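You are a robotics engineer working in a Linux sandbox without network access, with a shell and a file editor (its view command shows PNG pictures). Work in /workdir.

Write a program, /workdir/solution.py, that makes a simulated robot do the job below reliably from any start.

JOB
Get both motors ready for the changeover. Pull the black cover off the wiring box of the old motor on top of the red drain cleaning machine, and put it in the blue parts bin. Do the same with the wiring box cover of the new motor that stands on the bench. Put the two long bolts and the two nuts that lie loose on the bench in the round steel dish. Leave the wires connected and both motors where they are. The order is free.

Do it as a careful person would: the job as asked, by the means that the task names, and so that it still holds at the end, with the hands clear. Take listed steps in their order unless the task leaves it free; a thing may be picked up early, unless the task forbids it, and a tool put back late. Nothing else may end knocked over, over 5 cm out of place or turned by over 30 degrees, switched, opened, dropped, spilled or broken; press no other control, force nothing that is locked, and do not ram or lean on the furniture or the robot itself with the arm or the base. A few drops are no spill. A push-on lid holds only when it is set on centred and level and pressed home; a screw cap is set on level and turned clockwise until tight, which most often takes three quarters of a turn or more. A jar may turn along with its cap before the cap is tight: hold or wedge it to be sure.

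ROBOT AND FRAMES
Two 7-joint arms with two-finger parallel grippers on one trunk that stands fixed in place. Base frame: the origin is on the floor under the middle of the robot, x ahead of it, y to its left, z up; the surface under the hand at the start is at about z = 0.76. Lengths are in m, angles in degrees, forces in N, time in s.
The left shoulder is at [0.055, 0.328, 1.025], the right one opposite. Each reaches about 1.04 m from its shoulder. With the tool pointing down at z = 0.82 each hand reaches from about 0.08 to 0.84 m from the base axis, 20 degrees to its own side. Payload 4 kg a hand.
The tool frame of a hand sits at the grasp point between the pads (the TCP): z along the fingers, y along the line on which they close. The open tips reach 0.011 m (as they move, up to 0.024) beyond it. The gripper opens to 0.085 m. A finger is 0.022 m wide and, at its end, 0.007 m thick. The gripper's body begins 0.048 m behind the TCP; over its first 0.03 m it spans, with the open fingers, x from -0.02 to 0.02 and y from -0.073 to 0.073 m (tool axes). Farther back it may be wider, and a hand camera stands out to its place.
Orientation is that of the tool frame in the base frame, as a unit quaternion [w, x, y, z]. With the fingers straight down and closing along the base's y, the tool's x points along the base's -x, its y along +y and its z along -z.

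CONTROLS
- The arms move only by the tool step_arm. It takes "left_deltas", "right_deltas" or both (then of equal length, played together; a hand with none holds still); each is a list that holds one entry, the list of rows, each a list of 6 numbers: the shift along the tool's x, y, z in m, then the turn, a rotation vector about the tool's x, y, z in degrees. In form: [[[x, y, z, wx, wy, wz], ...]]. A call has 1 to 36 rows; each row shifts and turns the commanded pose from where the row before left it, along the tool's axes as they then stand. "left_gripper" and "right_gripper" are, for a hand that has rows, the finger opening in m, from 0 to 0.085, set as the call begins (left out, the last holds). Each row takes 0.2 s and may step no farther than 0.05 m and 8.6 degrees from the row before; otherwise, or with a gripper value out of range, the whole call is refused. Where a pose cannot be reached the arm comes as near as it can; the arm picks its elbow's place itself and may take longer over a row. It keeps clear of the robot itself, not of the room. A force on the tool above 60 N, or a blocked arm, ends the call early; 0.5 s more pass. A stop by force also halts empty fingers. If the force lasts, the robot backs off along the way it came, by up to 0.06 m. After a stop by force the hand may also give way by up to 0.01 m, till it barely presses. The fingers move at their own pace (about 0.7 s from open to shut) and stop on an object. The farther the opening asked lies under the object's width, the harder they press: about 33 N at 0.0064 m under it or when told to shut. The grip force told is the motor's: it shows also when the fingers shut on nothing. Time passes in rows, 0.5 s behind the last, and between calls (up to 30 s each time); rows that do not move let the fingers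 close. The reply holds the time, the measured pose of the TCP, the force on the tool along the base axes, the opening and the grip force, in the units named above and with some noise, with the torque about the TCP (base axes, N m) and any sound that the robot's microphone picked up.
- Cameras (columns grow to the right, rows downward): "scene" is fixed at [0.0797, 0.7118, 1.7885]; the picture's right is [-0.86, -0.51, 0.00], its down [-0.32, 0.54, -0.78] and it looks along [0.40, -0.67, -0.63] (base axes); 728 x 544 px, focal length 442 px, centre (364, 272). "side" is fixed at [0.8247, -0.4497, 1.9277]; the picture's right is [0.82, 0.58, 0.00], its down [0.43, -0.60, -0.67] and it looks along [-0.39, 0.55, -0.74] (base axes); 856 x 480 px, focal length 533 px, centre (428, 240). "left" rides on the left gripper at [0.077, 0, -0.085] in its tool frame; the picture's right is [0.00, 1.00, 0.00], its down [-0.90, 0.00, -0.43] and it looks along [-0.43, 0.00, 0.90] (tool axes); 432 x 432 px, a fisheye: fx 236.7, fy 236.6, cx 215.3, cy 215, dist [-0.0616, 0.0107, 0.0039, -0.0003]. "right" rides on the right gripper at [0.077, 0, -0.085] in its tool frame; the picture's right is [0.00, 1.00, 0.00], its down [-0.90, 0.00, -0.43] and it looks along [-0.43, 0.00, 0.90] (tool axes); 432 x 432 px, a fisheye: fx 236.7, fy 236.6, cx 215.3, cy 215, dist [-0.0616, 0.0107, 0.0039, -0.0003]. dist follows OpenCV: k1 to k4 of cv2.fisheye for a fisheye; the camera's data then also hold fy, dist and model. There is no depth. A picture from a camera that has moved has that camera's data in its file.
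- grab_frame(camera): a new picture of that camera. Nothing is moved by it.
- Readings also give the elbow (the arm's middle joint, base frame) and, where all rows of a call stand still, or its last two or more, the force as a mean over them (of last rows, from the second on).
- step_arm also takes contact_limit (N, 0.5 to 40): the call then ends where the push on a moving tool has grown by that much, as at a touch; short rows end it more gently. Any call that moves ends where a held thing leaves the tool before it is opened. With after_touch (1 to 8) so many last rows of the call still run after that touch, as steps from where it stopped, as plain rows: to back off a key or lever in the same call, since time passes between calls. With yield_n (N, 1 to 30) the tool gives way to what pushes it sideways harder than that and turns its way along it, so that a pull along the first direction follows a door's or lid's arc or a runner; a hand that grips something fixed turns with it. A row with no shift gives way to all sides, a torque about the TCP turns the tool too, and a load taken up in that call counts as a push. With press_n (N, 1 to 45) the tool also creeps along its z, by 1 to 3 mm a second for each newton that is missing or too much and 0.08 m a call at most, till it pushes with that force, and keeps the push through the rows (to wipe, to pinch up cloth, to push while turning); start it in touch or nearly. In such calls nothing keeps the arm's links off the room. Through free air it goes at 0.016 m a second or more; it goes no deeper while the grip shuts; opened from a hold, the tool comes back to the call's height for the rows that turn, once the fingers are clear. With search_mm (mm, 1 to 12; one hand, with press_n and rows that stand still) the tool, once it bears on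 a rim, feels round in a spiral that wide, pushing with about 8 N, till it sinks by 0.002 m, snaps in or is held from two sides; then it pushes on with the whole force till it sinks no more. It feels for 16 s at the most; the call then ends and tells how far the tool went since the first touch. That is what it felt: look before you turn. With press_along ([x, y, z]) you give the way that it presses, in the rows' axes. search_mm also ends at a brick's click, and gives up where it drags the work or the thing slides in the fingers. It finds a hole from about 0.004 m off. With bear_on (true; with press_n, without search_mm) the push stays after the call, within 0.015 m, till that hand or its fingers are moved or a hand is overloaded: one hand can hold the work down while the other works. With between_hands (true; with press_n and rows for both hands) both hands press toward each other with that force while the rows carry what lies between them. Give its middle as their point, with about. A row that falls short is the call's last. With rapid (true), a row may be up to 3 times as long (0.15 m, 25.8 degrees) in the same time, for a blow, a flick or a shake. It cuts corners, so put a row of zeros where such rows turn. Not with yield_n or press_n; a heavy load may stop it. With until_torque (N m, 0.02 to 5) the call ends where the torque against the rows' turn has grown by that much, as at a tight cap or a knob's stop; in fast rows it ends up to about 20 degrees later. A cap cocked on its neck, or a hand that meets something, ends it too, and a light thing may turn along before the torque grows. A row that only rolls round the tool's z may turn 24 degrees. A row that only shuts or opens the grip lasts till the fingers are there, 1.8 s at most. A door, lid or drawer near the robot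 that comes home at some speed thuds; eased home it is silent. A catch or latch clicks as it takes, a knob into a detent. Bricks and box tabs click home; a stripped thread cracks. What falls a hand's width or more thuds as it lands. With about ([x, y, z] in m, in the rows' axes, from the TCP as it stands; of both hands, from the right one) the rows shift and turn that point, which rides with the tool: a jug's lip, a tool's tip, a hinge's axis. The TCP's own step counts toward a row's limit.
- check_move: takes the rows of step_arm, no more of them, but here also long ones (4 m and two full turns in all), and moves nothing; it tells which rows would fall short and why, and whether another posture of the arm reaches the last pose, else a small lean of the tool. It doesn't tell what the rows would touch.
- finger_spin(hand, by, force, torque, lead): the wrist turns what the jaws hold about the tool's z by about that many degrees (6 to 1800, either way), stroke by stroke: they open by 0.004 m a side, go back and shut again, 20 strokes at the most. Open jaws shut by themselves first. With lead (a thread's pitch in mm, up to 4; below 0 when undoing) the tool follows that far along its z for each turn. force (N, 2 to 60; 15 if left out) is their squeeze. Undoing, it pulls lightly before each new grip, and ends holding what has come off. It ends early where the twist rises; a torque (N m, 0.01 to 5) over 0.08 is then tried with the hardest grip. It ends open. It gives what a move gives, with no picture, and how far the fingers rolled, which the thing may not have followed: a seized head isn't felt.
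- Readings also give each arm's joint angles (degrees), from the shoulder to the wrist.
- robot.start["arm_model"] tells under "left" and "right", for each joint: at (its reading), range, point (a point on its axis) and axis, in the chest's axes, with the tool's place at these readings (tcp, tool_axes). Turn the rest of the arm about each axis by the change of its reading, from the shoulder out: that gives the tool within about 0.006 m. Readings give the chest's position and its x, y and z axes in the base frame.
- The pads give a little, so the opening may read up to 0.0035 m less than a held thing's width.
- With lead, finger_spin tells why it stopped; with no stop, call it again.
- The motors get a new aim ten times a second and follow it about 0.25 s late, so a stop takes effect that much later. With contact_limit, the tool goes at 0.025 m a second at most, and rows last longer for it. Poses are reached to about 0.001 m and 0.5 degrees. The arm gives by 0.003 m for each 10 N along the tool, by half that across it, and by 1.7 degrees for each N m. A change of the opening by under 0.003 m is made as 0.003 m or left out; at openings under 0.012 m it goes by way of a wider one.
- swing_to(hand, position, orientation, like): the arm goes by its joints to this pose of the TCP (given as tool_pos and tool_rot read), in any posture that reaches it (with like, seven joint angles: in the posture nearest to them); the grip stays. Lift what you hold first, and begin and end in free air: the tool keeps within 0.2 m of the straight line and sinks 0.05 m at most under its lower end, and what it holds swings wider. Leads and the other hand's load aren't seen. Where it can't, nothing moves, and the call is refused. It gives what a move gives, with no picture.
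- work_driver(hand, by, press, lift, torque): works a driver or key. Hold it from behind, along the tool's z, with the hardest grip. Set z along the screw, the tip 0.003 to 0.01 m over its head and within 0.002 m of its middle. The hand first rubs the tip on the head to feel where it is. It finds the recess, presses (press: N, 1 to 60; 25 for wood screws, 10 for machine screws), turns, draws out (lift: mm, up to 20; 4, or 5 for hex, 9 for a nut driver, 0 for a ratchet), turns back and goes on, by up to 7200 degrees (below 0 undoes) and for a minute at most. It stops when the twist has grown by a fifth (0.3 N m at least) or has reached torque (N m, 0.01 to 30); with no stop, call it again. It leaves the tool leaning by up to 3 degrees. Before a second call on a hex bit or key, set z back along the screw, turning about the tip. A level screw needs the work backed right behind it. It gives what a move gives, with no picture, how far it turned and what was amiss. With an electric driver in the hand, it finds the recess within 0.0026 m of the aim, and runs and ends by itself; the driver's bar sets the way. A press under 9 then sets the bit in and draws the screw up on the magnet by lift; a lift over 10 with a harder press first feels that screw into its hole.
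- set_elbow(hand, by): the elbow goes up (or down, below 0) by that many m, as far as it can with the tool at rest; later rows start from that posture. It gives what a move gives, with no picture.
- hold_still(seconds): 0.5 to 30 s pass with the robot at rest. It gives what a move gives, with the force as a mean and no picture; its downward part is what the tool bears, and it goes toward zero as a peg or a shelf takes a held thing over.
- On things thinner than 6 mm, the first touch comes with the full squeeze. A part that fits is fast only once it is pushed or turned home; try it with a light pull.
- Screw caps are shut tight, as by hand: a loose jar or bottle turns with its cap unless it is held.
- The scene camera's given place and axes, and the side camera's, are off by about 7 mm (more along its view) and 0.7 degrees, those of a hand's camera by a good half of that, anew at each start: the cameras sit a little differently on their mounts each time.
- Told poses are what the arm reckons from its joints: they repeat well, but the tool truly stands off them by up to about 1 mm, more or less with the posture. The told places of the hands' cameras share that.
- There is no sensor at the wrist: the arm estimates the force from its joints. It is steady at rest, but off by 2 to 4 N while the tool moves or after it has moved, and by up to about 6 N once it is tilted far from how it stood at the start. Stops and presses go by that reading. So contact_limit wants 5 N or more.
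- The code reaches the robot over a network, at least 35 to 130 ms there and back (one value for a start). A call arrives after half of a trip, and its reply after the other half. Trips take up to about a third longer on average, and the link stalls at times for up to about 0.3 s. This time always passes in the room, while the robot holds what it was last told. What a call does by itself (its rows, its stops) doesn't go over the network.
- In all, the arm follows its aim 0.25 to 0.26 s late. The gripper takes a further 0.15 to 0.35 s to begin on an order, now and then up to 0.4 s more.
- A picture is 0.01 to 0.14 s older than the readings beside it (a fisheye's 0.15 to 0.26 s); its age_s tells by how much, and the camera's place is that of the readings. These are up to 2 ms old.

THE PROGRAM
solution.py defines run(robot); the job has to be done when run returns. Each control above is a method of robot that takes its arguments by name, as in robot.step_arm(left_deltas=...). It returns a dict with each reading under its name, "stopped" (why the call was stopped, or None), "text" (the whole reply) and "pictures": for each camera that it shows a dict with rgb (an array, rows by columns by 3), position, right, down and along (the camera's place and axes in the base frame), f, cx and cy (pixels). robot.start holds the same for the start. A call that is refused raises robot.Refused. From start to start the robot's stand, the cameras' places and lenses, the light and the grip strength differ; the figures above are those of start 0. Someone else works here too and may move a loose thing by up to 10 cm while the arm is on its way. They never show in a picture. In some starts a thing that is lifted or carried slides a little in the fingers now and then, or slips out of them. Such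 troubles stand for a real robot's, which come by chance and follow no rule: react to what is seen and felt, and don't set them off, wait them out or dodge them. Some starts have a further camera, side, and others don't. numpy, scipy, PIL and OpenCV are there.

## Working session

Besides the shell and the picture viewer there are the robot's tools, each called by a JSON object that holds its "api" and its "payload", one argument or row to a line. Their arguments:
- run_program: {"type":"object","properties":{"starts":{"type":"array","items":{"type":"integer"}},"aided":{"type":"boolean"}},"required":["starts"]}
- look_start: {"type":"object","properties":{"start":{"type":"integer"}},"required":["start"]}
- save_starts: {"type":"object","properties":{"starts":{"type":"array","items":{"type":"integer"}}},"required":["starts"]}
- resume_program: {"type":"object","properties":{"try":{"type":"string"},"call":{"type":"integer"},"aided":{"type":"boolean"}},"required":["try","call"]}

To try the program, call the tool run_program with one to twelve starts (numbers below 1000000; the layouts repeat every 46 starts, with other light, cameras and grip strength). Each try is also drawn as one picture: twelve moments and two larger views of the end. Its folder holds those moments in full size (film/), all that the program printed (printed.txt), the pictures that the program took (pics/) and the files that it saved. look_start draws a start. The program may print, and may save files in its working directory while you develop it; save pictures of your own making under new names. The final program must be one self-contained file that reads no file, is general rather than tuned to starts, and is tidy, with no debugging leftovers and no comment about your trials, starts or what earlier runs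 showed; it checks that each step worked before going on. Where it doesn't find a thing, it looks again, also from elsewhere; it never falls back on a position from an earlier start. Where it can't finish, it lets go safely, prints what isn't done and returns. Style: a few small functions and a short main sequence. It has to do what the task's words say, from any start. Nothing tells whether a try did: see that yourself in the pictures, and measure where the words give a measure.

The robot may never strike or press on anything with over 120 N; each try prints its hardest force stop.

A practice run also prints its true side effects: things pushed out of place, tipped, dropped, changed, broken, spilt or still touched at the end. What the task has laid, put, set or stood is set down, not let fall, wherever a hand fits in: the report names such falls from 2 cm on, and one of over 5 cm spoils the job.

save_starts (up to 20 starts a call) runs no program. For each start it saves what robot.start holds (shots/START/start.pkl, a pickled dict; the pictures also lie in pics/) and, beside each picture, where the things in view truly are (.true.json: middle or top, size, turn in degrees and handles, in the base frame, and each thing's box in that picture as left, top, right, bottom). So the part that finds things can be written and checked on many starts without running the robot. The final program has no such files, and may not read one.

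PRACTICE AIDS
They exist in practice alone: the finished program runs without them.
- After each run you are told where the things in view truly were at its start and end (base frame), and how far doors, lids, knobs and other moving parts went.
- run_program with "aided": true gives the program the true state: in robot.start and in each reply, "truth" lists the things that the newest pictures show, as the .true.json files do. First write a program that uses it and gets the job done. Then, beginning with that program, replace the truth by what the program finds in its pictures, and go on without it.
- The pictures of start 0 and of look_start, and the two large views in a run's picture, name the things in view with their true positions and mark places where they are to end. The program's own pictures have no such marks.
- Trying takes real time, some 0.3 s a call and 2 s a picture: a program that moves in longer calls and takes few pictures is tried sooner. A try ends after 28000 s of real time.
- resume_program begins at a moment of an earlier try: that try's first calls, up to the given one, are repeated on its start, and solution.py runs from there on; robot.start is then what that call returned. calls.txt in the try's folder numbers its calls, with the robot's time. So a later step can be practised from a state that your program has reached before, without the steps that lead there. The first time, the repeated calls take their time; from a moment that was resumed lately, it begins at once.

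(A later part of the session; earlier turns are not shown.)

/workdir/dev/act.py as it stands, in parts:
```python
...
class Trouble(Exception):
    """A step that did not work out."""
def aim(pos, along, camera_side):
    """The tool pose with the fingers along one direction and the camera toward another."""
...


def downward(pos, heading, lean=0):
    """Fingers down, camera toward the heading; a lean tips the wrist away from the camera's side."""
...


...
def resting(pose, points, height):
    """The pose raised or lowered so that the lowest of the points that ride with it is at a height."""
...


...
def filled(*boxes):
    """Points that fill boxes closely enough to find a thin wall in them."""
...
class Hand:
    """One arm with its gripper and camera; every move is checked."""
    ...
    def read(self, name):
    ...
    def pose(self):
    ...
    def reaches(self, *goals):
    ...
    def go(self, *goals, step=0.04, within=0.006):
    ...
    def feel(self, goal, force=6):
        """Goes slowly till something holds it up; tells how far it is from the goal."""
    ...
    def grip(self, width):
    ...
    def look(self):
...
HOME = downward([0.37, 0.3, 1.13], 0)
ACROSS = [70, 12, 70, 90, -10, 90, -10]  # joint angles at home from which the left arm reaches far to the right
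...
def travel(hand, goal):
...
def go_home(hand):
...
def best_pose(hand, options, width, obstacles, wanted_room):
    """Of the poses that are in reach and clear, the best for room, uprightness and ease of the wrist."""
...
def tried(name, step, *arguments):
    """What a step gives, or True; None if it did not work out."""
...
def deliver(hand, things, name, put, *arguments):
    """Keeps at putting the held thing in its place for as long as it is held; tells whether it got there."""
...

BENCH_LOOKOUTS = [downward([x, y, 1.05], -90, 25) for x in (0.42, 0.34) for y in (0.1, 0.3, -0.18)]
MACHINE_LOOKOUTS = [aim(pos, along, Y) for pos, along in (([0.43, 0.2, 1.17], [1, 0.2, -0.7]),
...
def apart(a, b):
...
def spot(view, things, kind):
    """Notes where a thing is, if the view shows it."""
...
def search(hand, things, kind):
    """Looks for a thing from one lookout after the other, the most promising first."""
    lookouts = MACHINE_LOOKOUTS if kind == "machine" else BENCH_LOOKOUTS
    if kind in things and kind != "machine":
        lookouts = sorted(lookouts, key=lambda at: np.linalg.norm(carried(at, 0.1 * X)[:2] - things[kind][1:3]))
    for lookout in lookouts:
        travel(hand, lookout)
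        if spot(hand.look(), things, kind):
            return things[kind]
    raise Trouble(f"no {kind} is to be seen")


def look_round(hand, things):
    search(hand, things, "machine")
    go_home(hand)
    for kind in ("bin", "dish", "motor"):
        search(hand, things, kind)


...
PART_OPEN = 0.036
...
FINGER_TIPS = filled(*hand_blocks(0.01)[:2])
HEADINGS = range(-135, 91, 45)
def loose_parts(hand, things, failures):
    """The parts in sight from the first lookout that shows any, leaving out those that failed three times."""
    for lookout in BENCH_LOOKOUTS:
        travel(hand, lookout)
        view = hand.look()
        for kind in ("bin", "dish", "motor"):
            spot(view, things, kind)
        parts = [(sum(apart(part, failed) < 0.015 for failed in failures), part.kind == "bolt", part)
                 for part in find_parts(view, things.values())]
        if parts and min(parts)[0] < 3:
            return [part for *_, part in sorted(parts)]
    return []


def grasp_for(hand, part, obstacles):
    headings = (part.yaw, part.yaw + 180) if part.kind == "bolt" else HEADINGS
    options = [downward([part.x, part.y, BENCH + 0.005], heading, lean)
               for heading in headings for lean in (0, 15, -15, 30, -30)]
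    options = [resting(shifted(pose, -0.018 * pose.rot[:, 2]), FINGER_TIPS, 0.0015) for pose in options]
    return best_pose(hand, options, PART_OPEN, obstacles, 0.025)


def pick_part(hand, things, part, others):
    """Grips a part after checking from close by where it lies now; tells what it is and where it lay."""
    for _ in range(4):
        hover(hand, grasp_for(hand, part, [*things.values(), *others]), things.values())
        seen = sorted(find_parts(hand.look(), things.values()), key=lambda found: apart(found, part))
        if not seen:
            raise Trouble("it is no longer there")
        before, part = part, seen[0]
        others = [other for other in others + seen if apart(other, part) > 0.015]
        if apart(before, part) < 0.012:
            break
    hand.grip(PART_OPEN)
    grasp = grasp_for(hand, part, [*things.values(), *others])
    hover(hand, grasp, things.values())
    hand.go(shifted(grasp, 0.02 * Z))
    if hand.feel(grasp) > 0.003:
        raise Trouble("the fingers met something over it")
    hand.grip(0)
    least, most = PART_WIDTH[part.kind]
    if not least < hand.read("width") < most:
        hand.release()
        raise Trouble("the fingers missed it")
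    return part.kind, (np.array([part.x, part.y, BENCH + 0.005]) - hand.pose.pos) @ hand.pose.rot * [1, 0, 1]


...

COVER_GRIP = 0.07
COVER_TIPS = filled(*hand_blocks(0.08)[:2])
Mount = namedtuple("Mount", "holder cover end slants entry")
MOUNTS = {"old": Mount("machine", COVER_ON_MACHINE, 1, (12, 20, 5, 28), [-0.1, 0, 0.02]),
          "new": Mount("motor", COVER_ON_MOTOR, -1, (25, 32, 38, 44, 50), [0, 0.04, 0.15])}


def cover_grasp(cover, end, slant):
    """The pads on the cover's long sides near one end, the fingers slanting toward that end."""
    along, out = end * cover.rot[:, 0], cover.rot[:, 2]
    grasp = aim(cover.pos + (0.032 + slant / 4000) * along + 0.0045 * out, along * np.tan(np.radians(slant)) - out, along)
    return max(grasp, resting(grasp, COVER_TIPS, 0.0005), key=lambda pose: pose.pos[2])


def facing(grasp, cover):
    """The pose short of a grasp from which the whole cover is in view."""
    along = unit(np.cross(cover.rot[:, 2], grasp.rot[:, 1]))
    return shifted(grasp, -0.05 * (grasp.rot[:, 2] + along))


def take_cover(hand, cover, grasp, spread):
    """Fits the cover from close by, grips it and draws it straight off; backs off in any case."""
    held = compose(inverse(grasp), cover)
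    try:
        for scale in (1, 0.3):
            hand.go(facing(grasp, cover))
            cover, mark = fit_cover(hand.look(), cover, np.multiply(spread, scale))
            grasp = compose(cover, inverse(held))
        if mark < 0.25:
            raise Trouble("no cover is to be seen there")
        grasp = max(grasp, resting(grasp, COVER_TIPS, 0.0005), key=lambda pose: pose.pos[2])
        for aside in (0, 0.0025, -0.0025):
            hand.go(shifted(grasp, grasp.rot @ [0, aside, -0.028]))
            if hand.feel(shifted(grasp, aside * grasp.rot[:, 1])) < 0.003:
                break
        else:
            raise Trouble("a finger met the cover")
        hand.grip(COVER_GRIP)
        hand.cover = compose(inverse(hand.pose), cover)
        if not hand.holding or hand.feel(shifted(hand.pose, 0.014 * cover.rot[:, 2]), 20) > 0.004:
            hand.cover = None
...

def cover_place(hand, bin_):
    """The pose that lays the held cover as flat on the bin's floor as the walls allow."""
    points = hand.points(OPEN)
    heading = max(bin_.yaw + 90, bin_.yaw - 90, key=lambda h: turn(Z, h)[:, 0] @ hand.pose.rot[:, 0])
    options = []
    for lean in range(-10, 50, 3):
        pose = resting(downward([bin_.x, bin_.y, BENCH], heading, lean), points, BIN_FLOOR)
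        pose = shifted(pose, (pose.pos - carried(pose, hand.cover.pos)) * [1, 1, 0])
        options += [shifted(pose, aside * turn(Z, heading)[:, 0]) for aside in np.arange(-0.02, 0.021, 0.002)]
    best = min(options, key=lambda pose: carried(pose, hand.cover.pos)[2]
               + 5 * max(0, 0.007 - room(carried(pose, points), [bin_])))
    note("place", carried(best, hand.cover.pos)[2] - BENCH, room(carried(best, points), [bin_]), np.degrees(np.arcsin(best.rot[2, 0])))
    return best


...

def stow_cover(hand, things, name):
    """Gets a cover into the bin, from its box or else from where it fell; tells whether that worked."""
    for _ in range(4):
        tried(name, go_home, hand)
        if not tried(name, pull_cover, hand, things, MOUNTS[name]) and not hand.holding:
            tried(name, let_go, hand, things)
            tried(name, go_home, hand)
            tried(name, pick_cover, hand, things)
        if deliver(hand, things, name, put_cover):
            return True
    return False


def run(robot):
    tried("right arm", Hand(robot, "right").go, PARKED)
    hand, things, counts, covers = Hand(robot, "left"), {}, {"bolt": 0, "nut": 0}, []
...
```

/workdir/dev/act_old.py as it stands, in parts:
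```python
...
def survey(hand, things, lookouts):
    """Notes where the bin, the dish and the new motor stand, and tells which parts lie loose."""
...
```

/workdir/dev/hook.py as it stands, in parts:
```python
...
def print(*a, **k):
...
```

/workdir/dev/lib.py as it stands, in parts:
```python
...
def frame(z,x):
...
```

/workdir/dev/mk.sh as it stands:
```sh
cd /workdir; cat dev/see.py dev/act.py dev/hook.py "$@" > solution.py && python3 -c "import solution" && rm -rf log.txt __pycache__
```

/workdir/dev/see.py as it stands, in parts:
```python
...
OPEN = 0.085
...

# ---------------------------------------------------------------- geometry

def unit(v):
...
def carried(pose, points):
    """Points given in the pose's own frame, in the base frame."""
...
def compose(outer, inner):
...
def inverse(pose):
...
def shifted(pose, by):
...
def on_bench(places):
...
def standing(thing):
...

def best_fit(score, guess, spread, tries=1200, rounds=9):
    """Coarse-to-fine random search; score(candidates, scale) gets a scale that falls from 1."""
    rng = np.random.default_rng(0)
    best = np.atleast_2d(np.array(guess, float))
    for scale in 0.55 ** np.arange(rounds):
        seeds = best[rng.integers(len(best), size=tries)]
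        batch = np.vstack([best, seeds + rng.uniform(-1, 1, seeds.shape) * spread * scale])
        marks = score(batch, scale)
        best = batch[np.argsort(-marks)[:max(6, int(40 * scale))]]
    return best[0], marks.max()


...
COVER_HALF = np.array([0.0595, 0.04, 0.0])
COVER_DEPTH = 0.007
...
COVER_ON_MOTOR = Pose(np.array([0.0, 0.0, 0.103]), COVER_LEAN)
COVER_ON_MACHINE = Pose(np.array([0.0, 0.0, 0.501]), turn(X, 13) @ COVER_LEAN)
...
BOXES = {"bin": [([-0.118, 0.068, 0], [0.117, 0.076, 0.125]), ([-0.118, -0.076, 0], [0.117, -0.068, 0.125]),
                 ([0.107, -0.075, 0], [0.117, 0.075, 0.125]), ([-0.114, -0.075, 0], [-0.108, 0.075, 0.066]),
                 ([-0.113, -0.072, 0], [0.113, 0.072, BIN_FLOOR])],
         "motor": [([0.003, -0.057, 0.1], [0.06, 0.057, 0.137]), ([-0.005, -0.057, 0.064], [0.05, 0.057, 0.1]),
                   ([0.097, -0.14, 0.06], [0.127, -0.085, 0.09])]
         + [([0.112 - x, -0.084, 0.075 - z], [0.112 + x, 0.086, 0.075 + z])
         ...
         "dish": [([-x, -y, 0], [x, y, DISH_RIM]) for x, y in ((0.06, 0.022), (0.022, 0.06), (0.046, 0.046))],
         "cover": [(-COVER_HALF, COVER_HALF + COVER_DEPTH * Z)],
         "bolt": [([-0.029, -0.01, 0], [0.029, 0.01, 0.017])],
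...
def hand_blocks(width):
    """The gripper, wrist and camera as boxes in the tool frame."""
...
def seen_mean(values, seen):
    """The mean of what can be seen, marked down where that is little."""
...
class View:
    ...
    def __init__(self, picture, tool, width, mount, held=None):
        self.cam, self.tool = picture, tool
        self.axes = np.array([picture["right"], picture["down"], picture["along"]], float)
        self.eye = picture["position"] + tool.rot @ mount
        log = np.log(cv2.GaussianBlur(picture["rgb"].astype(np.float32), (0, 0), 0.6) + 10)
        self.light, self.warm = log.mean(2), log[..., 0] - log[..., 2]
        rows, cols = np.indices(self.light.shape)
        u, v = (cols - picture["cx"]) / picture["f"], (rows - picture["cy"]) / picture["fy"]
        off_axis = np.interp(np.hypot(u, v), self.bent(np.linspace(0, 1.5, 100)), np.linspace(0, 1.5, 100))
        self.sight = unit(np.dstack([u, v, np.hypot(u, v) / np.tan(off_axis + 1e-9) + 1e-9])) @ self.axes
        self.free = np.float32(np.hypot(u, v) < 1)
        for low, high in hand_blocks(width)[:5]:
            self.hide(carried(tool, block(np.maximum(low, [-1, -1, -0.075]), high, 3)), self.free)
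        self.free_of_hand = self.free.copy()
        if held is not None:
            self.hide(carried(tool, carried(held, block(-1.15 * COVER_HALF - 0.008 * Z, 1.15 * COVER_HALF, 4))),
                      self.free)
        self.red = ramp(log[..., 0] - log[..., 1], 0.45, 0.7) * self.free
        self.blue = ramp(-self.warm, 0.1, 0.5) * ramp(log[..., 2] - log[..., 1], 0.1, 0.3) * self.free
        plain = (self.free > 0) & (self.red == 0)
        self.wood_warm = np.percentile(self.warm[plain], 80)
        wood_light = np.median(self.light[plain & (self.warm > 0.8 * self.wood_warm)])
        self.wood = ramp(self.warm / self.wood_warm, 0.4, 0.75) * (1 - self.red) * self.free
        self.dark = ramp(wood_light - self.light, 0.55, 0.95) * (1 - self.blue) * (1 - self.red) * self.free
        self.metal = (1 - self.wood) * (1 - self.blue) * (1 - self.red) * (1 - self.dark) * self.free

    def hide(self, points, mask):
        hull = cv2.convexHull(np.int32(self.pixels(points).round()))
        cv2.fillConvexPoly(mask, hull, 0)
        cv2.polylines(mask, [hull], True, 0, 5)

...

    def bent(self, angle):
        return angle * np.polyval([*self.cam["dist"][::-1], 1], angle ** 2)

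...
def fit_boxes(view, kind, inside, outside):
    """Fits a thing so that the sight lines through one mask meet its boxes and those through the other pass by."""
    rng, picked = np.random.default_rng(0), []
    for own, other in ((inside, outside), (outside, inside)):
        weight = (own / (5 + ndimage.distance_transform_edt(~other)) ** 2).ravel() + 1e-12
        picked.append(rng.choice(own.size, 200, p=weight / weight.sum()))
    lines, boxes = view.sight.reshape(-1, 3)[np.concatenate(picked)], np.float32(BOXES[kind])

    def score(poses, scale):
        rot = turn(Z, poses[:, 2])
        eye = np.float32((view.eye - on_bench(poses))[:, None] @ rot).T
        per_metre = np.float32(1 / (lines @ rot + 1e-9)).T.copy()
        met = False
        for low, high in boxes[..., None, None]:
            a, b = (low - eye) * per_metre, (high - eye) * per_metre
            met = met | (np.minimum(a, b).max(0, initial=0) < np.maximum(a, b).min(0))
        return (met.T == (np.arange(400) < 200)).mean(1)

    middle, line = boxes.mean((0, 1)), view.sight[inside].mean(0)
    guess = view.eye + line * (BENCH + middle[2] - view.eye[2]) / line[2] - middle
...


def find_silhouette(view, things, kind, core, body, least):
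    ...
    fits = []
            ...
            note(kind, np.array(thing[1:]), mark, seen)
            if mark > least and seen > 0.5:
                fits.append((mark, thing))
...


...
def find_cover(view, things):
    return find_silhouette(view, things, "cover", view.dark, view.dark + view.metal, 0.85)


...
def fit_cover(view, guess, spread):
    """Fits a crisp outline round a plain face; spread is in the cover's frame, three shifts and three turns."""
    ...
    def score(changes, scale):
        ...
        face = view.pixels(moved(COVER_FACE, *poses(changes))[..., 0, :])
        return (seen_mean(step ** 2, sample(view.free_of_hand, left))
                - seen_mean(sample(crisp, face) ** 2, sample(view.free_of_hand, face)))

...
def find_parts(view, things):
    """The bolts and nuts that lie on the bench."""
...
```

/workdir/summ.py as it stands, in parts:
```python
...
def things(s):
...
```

View /workdir/v/a.png

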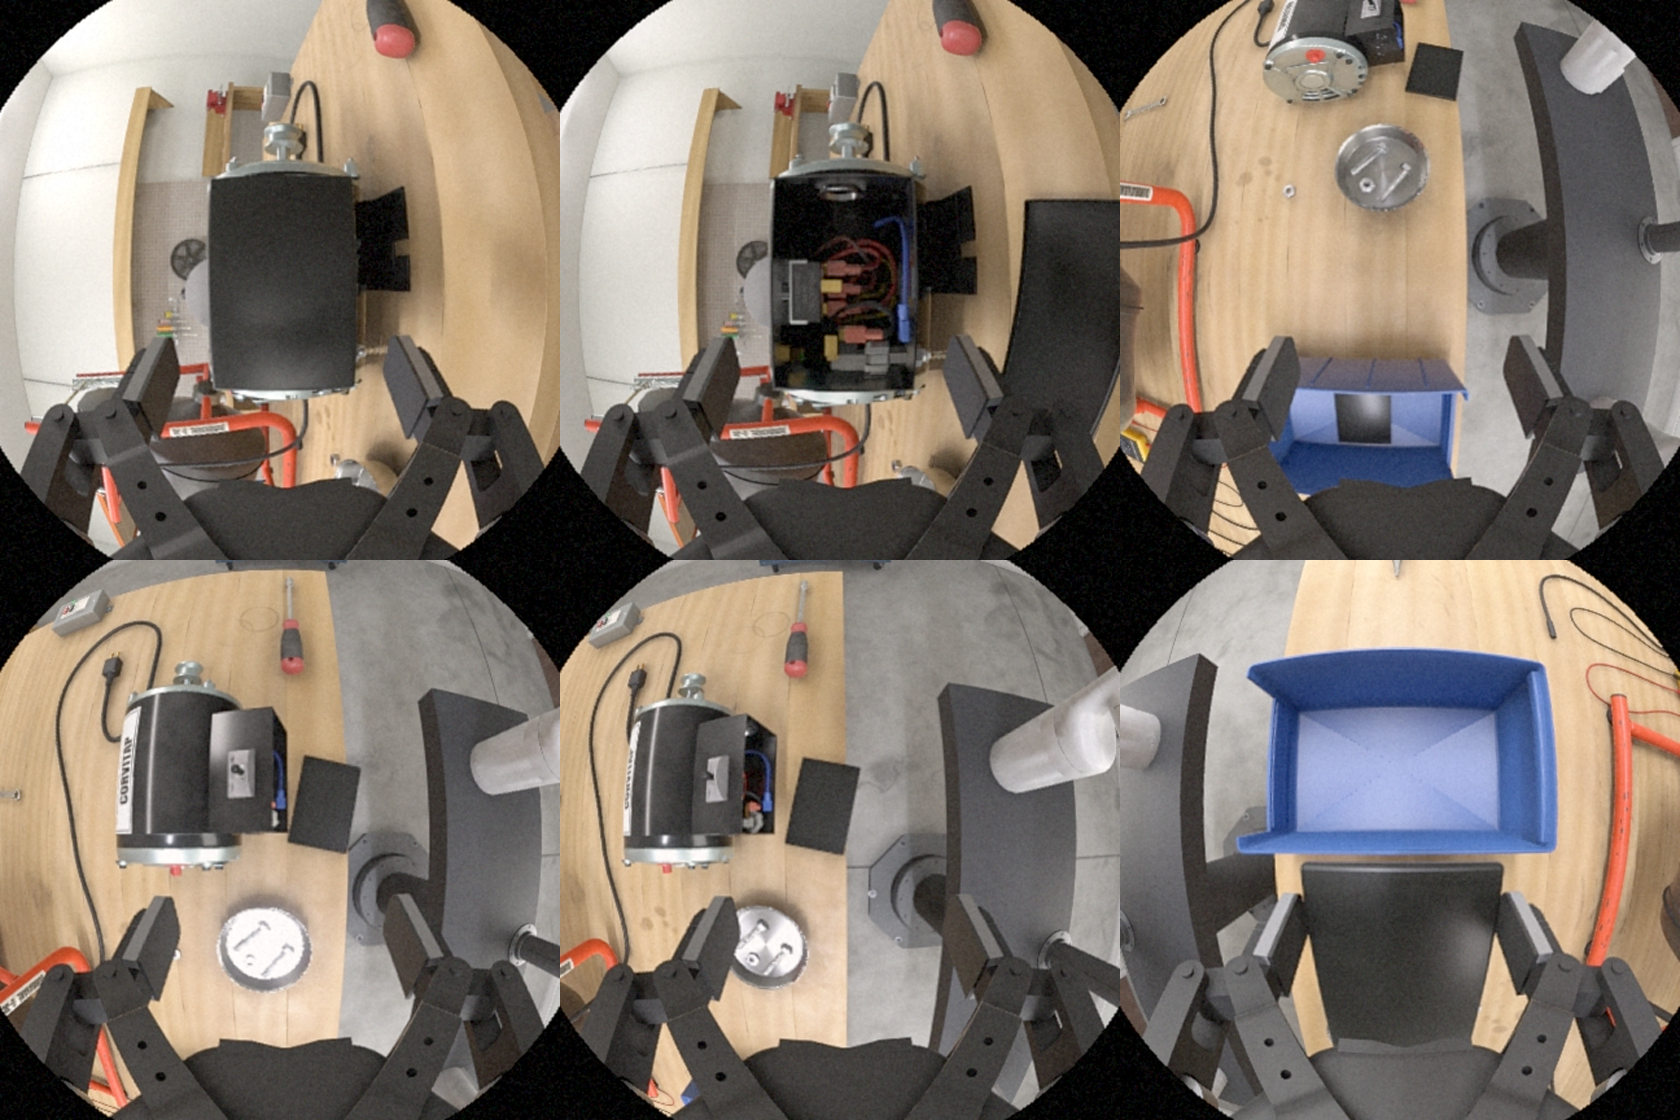

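```bash
cd /workdir && python3 - <<'E'
s=open('dev/see.py').read()
def rep(a,b,cnt=1):
    global s
    assert s.count(a)>=1,a
    s=s.replace(a,b)
def between(a,b,new):
    global s
    i=s.index(a); j=s.index(b,i); s=s[:i]+new+s[j:]
between('''        self.free = np.float32(np.hypot(u, v) < 1)''','''        self.red = ramp''','''        self.free = self.free_of_hand = np.float32(np.hypot(u, v) < 1) * ~self.shows(tool, hand_blocks(width)[:5], 0.002)
        if held is not None:
            self.free = self.free * ~self.shows(compose(tool, held), BOXES["cover"], 0.008)
''')
between('''    def hide(self''','''    def bent(''','''    def shows(self, pose, boxes, margin):
        """The mask of the pixels that look at boxes given in a pose's frame."""
        eye = carried(inverse(pose), self.eye)[:, None, None]
        return meets(eye, np.moveaxis(self.sight @ pose.rot, 2, 0), np.add(boxes, [[-margin], [margin]]))

    def without(self, things):
        """The mask of the pixels that show neither the hand nor any of the things."""
        free = self.free
        for thing in things:
            free = free * ~self.shows(standing(thing), BOXES[thing.kind], 0.013 if thing.kind == "motor" else 0.004)
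        return free

''')
rep('''def best_fit(''','''def meets(eye, lines, boxes):
    """Which sight lines meet any of the boxes; x, y and z run along the first of three axes."""
    eye, per_metre, met = np.float32(eye), np.ascontiguousarray(1 / (lines + 1e-9), np.float32), False
    for low, high in np.float32(boxes)[..., None, None]:
        a, b = (low - eye) * per_metre, (high - eye) * per_metre
        met = met | (np.minimum(a, b).max(0, initial=0) < np.maximum(a, b).min(0))
    return met


def best_fit(''')
between('''        eye = np.float32((view.eye - on_bench''','''        return (met.T''','''        met = meets(((view.eye - on_bench(poses))[:, None] @ rot).T, (lines @ rot).T, BOXES[kind])
''')
rep("lines, boxes = view.sight.reshape(-1, 3)[np.concatenate(picked)], np.float32(BOXES[kind])","lines = view.sight.reshape(-1, 3)[np.concatenate(picked)]")
rep("middle, line = boxes.mean((0, 1)),","middle, line = np.mean(BOXES[kind], (0, 1)),")
rep("seen > 0.5:","seen > 0.75:")
rep('"cover", view.dark, view.dark + view.metal, 0.85','"cover", view.dark, view.dark, 0.85')
rep("seen_mean(step ** 2,","seen_mean(np.minimum(step, 1) ** 2,")
rep('''         "cover": [(-COVER_HALF, COVER_HALF + COVER_DEPTH * Z)],''','''         "cover": [(-COVER_HALF, COVER_HALF + COVER_DEPTH * Z)],''')
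open('dev/see.py','w').write(s)

s=open('dev/act.py').read()
between('def look_round','# ------','''def survey(hand, things, lookout):
    """Looks from a lookout, noting where the bin, the dish and the new motor stand."""
    travel(hand, lookout)
    view = hand.look()
    for kind in ("bin", "dish", "motor"):
        spot(view, things, kind)
    return view


def look_round(hand, things):
    search(hand, things, "machine")
    go_home(hand)
    for lookout in BENCH_LOOKOUTS[2::-1]:
        survey(hand, things, lookout)
    for kind in {"bin", "dish", "motor"} - set(things):
        search(hand, things, kind)


''')
rep("for y in (0.1, 0.3, -0.18)]","for y in (0.1, -0.18, 0.3)]")
between('''        travel(hand, lookout)
        view = hand.look()
        for kind in ("bin", "dish", "motor"):
            spot(view, things, kind)
        parts = [''','''        if parts and''','''        parts = [(sum(apart(part, failed) < 0.015 for failed in failures), part.kind == "bolt", part)
                 for part in find_parts(survey(hand, things, lookout), things.values())]
''')
between('def grasp_for','def pick_part','''def grasp_for(hand, part, obstacles):
    headings, shifts = ((part.yaw, part.yaw + 180), (0, 0.012, -0.012)) if part.kind == "bolt" else (HEADINGS, [0])
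    options = [downward(carried(standing(part), [shift, 0, 0.005]), heading, lean)
               for shift in shifts for heading in headings for lean in (0, 15, -15, 30, -30)]
    options = [resting(shifted(pose, -0.018 * pose.rot[:, 2]), FINGER_TIPS, 0.0015) for pose in options]
    return best_pose(hand, options, PART_OPEN, obstacles, 0.02)


''')
between('COVER_GRIP = 0.07','def cover_place','''COVER_GRIP = 0.07
COVER_TIPS = filled(*hand_blocks(0.08)[:2])
Mount = namedtuple("Mount", "holder cover end slants away")
MOUNTS = {"old": Mount("machine", COVER_ON_MACHINE, 1, (12, 20, 5, 28), [-0.1, 0, 0.02]),
          "new": Mount("motor", COVER_ON_MOTOR, -1, (25, 32, 38, 44, 50), [0, 0.04, 0.13])}


def off_bench(grasp):
    return max(grasp, resting(grasp, COVER_TIPS, 0.0005), key=lambda pose: pose.pos[2])


def cover_grasp(cover, end, slant, place=0.036):
    """The pads on the cover's long sides, at a place toward one end, to which the fingers slant."""
    along, out = end * cover.rot[:, 0], cover.rot[:, 2]
    return off_bench(aim(cover.pos + place * along + 0.0035 * out, along * np.tan(np.radians(slant)) - out, along))


def facing(grasp, cover):
    """The pose short of a grasp from which the whole cover is in view."""
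    along = unit(np.cross(cover.rot[:, 2], grasp.rot[:, 1]))
    return shifted(grasp, -0.05 * grasp.rot[:, 2] - max(0, (grasp.pos - cover.pos) @ along + 0.012) * along)


def take_cover(hand, cover, grasp, spread):
    """Fits the cover from close by, grips it and draws it straight off; backs off in any case."""
    held = compose(inverse(grasp), cover)
    for scale in (1, 0.3):
        hand.go(facing(grasp, cover))
        cover, mark = fit_cover(hand.look(), cover, np.multiply(spread, scale))
        grasp = off_bench(compose(cover, inverse(held)))
    if mark < 0.25:
        raise Trouble("no cover is to be seen there")
    for aside in (0, 0.0025, -0.0025):
        hand.go(shifted(grasp, grasp.rot @ [0, aside, -0.028]))
        if hand.feel(shifted(grasp, aside * grasp.rot[:, 1])) < 0.003:
            hand.grip(COVER_GRIP)
            break
    held, drawn = compose(inverse(hand.pose), cover), shifted(hand.pose, 0.02 * cover.rot[:, 2])
    if hand.holding and hand.read("width") > 0.077 and hand.feel(drawn, 15) < 0.008:
        hand.cover = held
    else:
        hand.grip(OPEN)
        hand.go(drawn)
        raise Trouble("the cover did not come off")


def pull_cover(hand, things, name, pulled):
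    mount = MOUNTS[name]
    cover = compose(standing(search(hand, things, mount.holder)), mount.cover)
    for slant in mount.slants:
        grasp = cover_grasp(cover, mount.end, slant)
        entry = shifted(facing(grasp, cover), mount.away)
        if hand.reaches(entry, facing(grasp, cover), grasp):
            break
    else:
        raise Trouble("the cover is out of reach")
    hand.go(entry)
    try:
        take_cover(hand, cover, grasp, [0.02, 0.02, 0.02, 1, 2, 1])
        pulled.add(name)
    finally:
        hand.go(shifted(hand.pose, mount.away), step=0.03, within=0.02)


def pick_cover(hand, things):
    """Picks up a cover that lies on the bench."""
    lying = search(hand, things, "cover")
    del things["cover"]
    cover = shifted(standing(lying), COVER_DEPTH * Z)
    options = [cover_grasp(cover, end, slant, place)
               for place in (0.036, 0, -0.045) for end in (1, -1) for slant in (6, 18, 30, 42)]
    grasp = best_pose(hand, options, OPEN, things.values(), 0.01)
    travel(hand, facing(grasp, cover))
    take_cover(hand, cover, grasp, [0.012, 0.012, 0.005, 5, 5, 6])


''')
between('def stow_cover','def run','''def stow_cover(hand, things, name):
    """Gets a cover into the bin, from its box or else from where it fell; tells whether that worked."""
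    pulled = set()
    for _ in range(5):
        tried(name, go_home, hand)
        if pulled:
            tried(name, pick_cover, hand, things)
        else:
            tried(name, pull_cover, hand, things, name, pulled)
        if deliver(hand, things, name, put_cover):
            return True
    return False


''')
open('dev/act.py','w').write(s)
E
python3 dev/b8.py 01 motor bin| cut -c1-250; python3 dev/b9.py 01 | cut -c1-200
cat > dev/x2.py <<'E'

def run(robot):
    hand = Hand(robot, "left")
    q = np.array(hand.read("joint angles")); print(q)
    def sw(goal, like):
        t = hand.readings["clock"]
        r = tried("swing", hand.swing, goal, [float(x) for x in like]); print(like, r, np.round(hand.read("joint angles")), round(hand.readings["clock"] - t, 1)); return r
    sw(HOME, [q[0], q[1], q[2], q[3], q[4] - 180, -q[5], q[6] + 180])
    if not sw(HOME, ACROSS):
        for pos in ([0.37, 0.3, 1.25], [0.3, 0.45, 1.13], [0.42, 0.1, 1.13], [0.45, 0.45, 1.05]):
            if sw(downward(pos, 0), ACROSS): break
E
sh dev/mk.sh dev/x2.py
```

```text
motor BAD start0/p006 [ 0.317 -0.334  2.416] [-1. -9.] 0.8 dist 0.14
motor BAD start3/p006 [ 0.37  -0.338  4.567] [  2. -13.] 0.81 dist 0.12
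motor BAD start12/p040 [  0.197  -0.221 -10.364] [-221.   54.] 0.89 dist 0.32
motor 21 mean [-0.114 -0.533 -0.185  0.886  0.195] std [2.043 2.726 1.93  0.031 0.052] min [-5.762 -7.155 -3.886  0.81   0.169] max [2.9   5.23  3.968 0.95  0.368]
  miss [('start1/p006', 0.8), ('start6/p006', 0.77)]
bin 15 mean [-0.4   -0.162 -0.051  0.998  0.159] std [1.867 1.061 0.664 0.003 0.014] min [-3.383 -2.877 -1.519  0.993  0.145] max [3.341 1.393 0.893 1.    0.205]
  miss [('start0/p034', 1.0), ('start0/p035', 0), ('start0/p036', 0), ('start0/p037', 0.99), ('start0/p042', 1.0), ('start0/p043', 0.86), ('start0/p044', 1.0), ('start1/p004', 1.0), ('start1/p034', 1.0), ('start1/p035', 1.0), ('start1/p036', 1.0), ('
nut far 42 mean [0.97 0.62 0.   0.84 0.8  0.32] std [1.07 1.6  0.   0.12 0.15 0.16] min [-1.89 -2.99  0.    0.59  0.47  0.09] max [2.93 4.57 0.   1.   1.   0.87]
nut near 56 mean [ 0.18 -0.08  0.    0.94  0.91  0.18] std [1.09 1.82 0.   0.09 0.12 0.08] min [-2.08 -2.96  0.    0.64  0.53  0.07] max [2.47 5.28 0.   1.   1.   0.37]
bolt far 77 mean [-0.06  0.74  0.89  0.88  0.82  0.29] std [2.02 1.28 1.23 0.09 0.12 0.15] min [-4.73 -1.94 -1.78  0.67  0.45  0.08] max [5.56 3.43 5.79 1.   1.   0.87]
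bolt near 45 mean [-2.04  0.02  2.68  0.97  0.92  0.19] std [2.95 0.87 2.17 0.05 0.13 0.09] min [-7.25 -1.67 -1.11  0.79  0.45  0.06] max [2.84 1.61 8.72 1.   1.   0.42]
MISS 0
FALSE 2
   start3/p009 nut [ 0.376  0.046 90.082] 0.23 [array([0.54, 0.58, 0.71, 0.56, 0.54, 0.97, 0.83, 0.55], dtype=float32)]
   start6/p010 nut [   0.377    0.13  -106.484] 0.21 [array([0.41, 0.41, 0.43, 0.44, 1.  , 0.59, 0.45, 1.  ], dtype=float32)]
```

{"api": "resume_program", "payload": {
  "try": "013_start8",
  "call": 200
}}

```text
start 8: the program ran to its end; ended at 352 s after 3 calls; force stops 0; side effects: none; picture: runs/014_start8/film.png
truly, at the start (base frame, m): bolt bin top [0.42, 0.2, 0.764], turned -90.0 degrees; bolt middle [0.38, 0.02, 0.769], turned -90.0 degrees; steel parts dish middle [0.39, -0.12, 0.777], turned -90.0 degrees; bolt middle [0.46, 0.03, 0.769], turned -90.0 degrees; nut middle [0.53, -0.01, 0.764], turned -90.0 degrees; nut middle [0.52, -0.1, 0.764], turned -90.0 degrees; new motor direction switch middle [0.404, -0.32, 0.909], turned to -0.0 degrees (shut -24.0, open 24.0); new motor box cover middle [0.368, -0.325, 0.862], turned -90.0 degrees; new motor reset button middle [0.466, -0.236, 0.885], slid to -0.0 (shut 0.0, open 0.003); new motor middle [0.462, -0.329, 0.838], turned -90.0 degrees; new motor pulley middle [0.48, -0.459, 0.835], turned to 0.0 degrees (shut 0.0, open 360.0); bolt bin middle [0.42, 0.2, 0.822], turned -90.0 degrees; machine cord middle [0.667, -0.299, 0.846]; old motor hose barb middle [0.75, 0.161, 1.211], turned to -0.0 degrees (shut 0.0, open 3.0); old motor box cover middle [0.736, 0.107, 1.261], turned -96.0 degrees
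truly, at the end (base frame, m): bolt bin top [0.42, 0.2, 0.764], turned -90.0 degrees; bolt middle [0.413, -0.115, 0.78], turned 90.0 degrees; steel parts dish middle [0.39, -0.12, 0.777], turned -90.0 degrees; bolt middle [0.37, -0.114, 0.78], turned 89.0 degrees; nut middle [0.39, -0.091, 0.775], turned 91.0 degrees; nut middle [0.52, -0.1, 0.764], turned -90.0 degrees; new motor direction switch middle [0.404, -0.32, 0.909], turned to -0.0 degrees (shut -24.0, open 24.0); new motor pulley middle [0.48, -0.459, 0.835], turned to 0.0 degrees (shut 0.0, open 360.0); new motor blue wire middle [0.379, -0.348, 0.828]; nut driver middle [0.35, -0.61, 0.775], turned -90.0 degrees; old motor hose barb middle [0.75, 0.161, 1.211], turned to 0.0 degrees (shut 0.0, open 3.0); new motor middle [0.462, -0.329, 0.838], turned -90.0 degrees; black wire middle [0.742, 0.092, 1.246]; new motor reset button middle [0.466, -0.236, 0.885], slid to -0.0 (shut 0.0, open 0.003)
truly, parts that move: new motor direction switch turns from -24 (shut) to 24 (open) degrees: -0 at the start, -0 to -0 on the way, -0 at the end; new motor reset button slides from 0 (shut) to 3 (open) mm: -0 at the start, -0 to -0 on the way, -0 at the end; new motor pulley turns from 0 (shut) to 360 (open) degrees: 0 at the start, 0 to 0 on the way, 0 at the end; old motor hose barb turns from 0 (shut) to 3 (open) degrees: -0 at the start, -0 to -0 on the way, 0 at the end; old motor direction switch turns from -24 (shut) to 24 (open) degrees: 0 at the start, 0 to 0 on the way, 0 at the end; pliers handle turns from 0 (shut) to 28 (open) degrees: 0 at the start, 0 to 0 on the way, 0 at the end; folding handle turns from 0 (shut) to 180 (open) degrees: -0 at the start, -0 to -0 on the way, -0 at the end; cable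 drum turns from 0 (shut) to 360 (open) degrees: -0 at the start, -0 to -0 on the way, -0 at the end
[  73.8   35.6  120.5   93.1  148.7 -104.5 -136.4]
swing: refused: it found no way there; nothing moved
[np.float64(73.8), np.float64(35.6), np.float64(120.5), np.float64(93.1), np.float64(-31.30000000000001), np.float64(104.5), np.float64(43.599999999999994)] None [  74.   36.  120.   93.  149. -104. -136.] 0.0
swing: refused: it found no way there; nothing moved
[70, 12, 70, 90, -10, 90, -10] None [  74.   36.  120.   93.  149. -104. -136.] 0.0
[70, 12, 70, 90, -10, 90, -10] True [ 75.   3.  76.  68.  -3. 111.  -0.] 20.5
```

```bash
cd /workdir; ls; ls dev; cat dev/mk.sh; cat dev/hook.py; wc dev/see.py dev/act.py
```

```text
dev
pics
runs
shots
solution.py
start0
summ.py
v
a1.py
a10.py
a2.py
a3.py
a4.py
a5.py
a6.py
a7.py
a8.py
a9.py
act.py
act_old.py
b1.py
b2.py
b3.py
b4.py
b5.py
b6.py
b7.py
b8.py
b9.py
c1.py
c2.py
c3.py
c4.py
c5.py
c6.py
c7.py
c8.py
core.py
hook.py
hook_truth.py
lg.py
lib.py
mk.sh
see.py
show.py
t1.py
t2.py
t3.py
t4.py
t5.py
ut.py
x1.py
x2.py
cd /workdir; cat dev/see.py dev/act.py dev/hook.py "$@" > solution.py && python3 -c "import solution" && rm -rf log.txt __pycache__


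import pickle, sys, time
np.set_printoptions(precision=4, suppress=True, linewidth=200)
LOG = open("log.txt", "w")
TRUTH = {}
def note(*a):
    print("   ", *a, file=LOG, flush=True)
def who(d=2):
    f = sys._getframe(d); out = []
    while f and f.f_code.co_name != "run":
        out.append(f.f_code.co_name); f = f.f_back
    return "<".join(n for n in out if n[0] not in "_<")
_look, _call, _print = Hand.look, Hand.call, print
COUNT = [0]
def print(*a, **k):
    if "file" not in k: _print("PRINT", *a, file=LOG, flush=True)
    _print(*a, **k)
def _look2(self):
    v = _look(self); COUNT[0] += 1
    d = dict(v.cam); d["readings"] = {k: x for k, x in self.readings.items() if k not in ("pictures", "text", "arm_model")}
    d["who"], d["mount"], d["held"] = who(), np.median(self.offsets, 0), None if self.cover is None else tuple(self.cover)
    pickle.dump(d, open(f"p{COUNT[0]:03d}.pkl", "wb"))
    TRUTH["now"] = self.readings.get("truth") or []
    note(f"LOOK p{COUNT[0]:03d}", d["who"], "|", "; ".join(f"{t['name'].replace('motor box ','').replace('steel parts ','')} {t['centre']} {t.get('yaw')}/{t.get('tilt')}" for t in TRUTH["now"] if "centre" in t and t["name"] in ("bolt", "nut", "steel parts dish", "bolt bin", "new motor box cover", "old motor box cover", "new motor")))
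    return v
def _call2(self, control, **a):
    r = _call(self, control, **a)
    if a.get("camera") is None and a.get("seconds") is None:
        snd = [x for x in self.readings["text"].split("\n") if "sound" in x]
        _print(self.readings["clock"], who(), np.array(self.read("tool_pos")), "w", self.read("width"), self.read("grasp_force"), "F", self.read("wrist_force"), "q", np.round(self.read("joint angles")).astype(int), r or "", *snd, file=LOG, flush=True)
    return r
Hand.look, Hand.call = _look2, _call2
_fp = find_parts
def find_parts(view, others):
    r = _fp(view, others); note("parts", [(p.kind, round(p.x, 4), round(p.y, 4), round(p.yaw)) for p in r]); return r
  439  2620 20821 dev/see.py
  491  2518 21274 dev/act.py
  930  5138 42095 total
```

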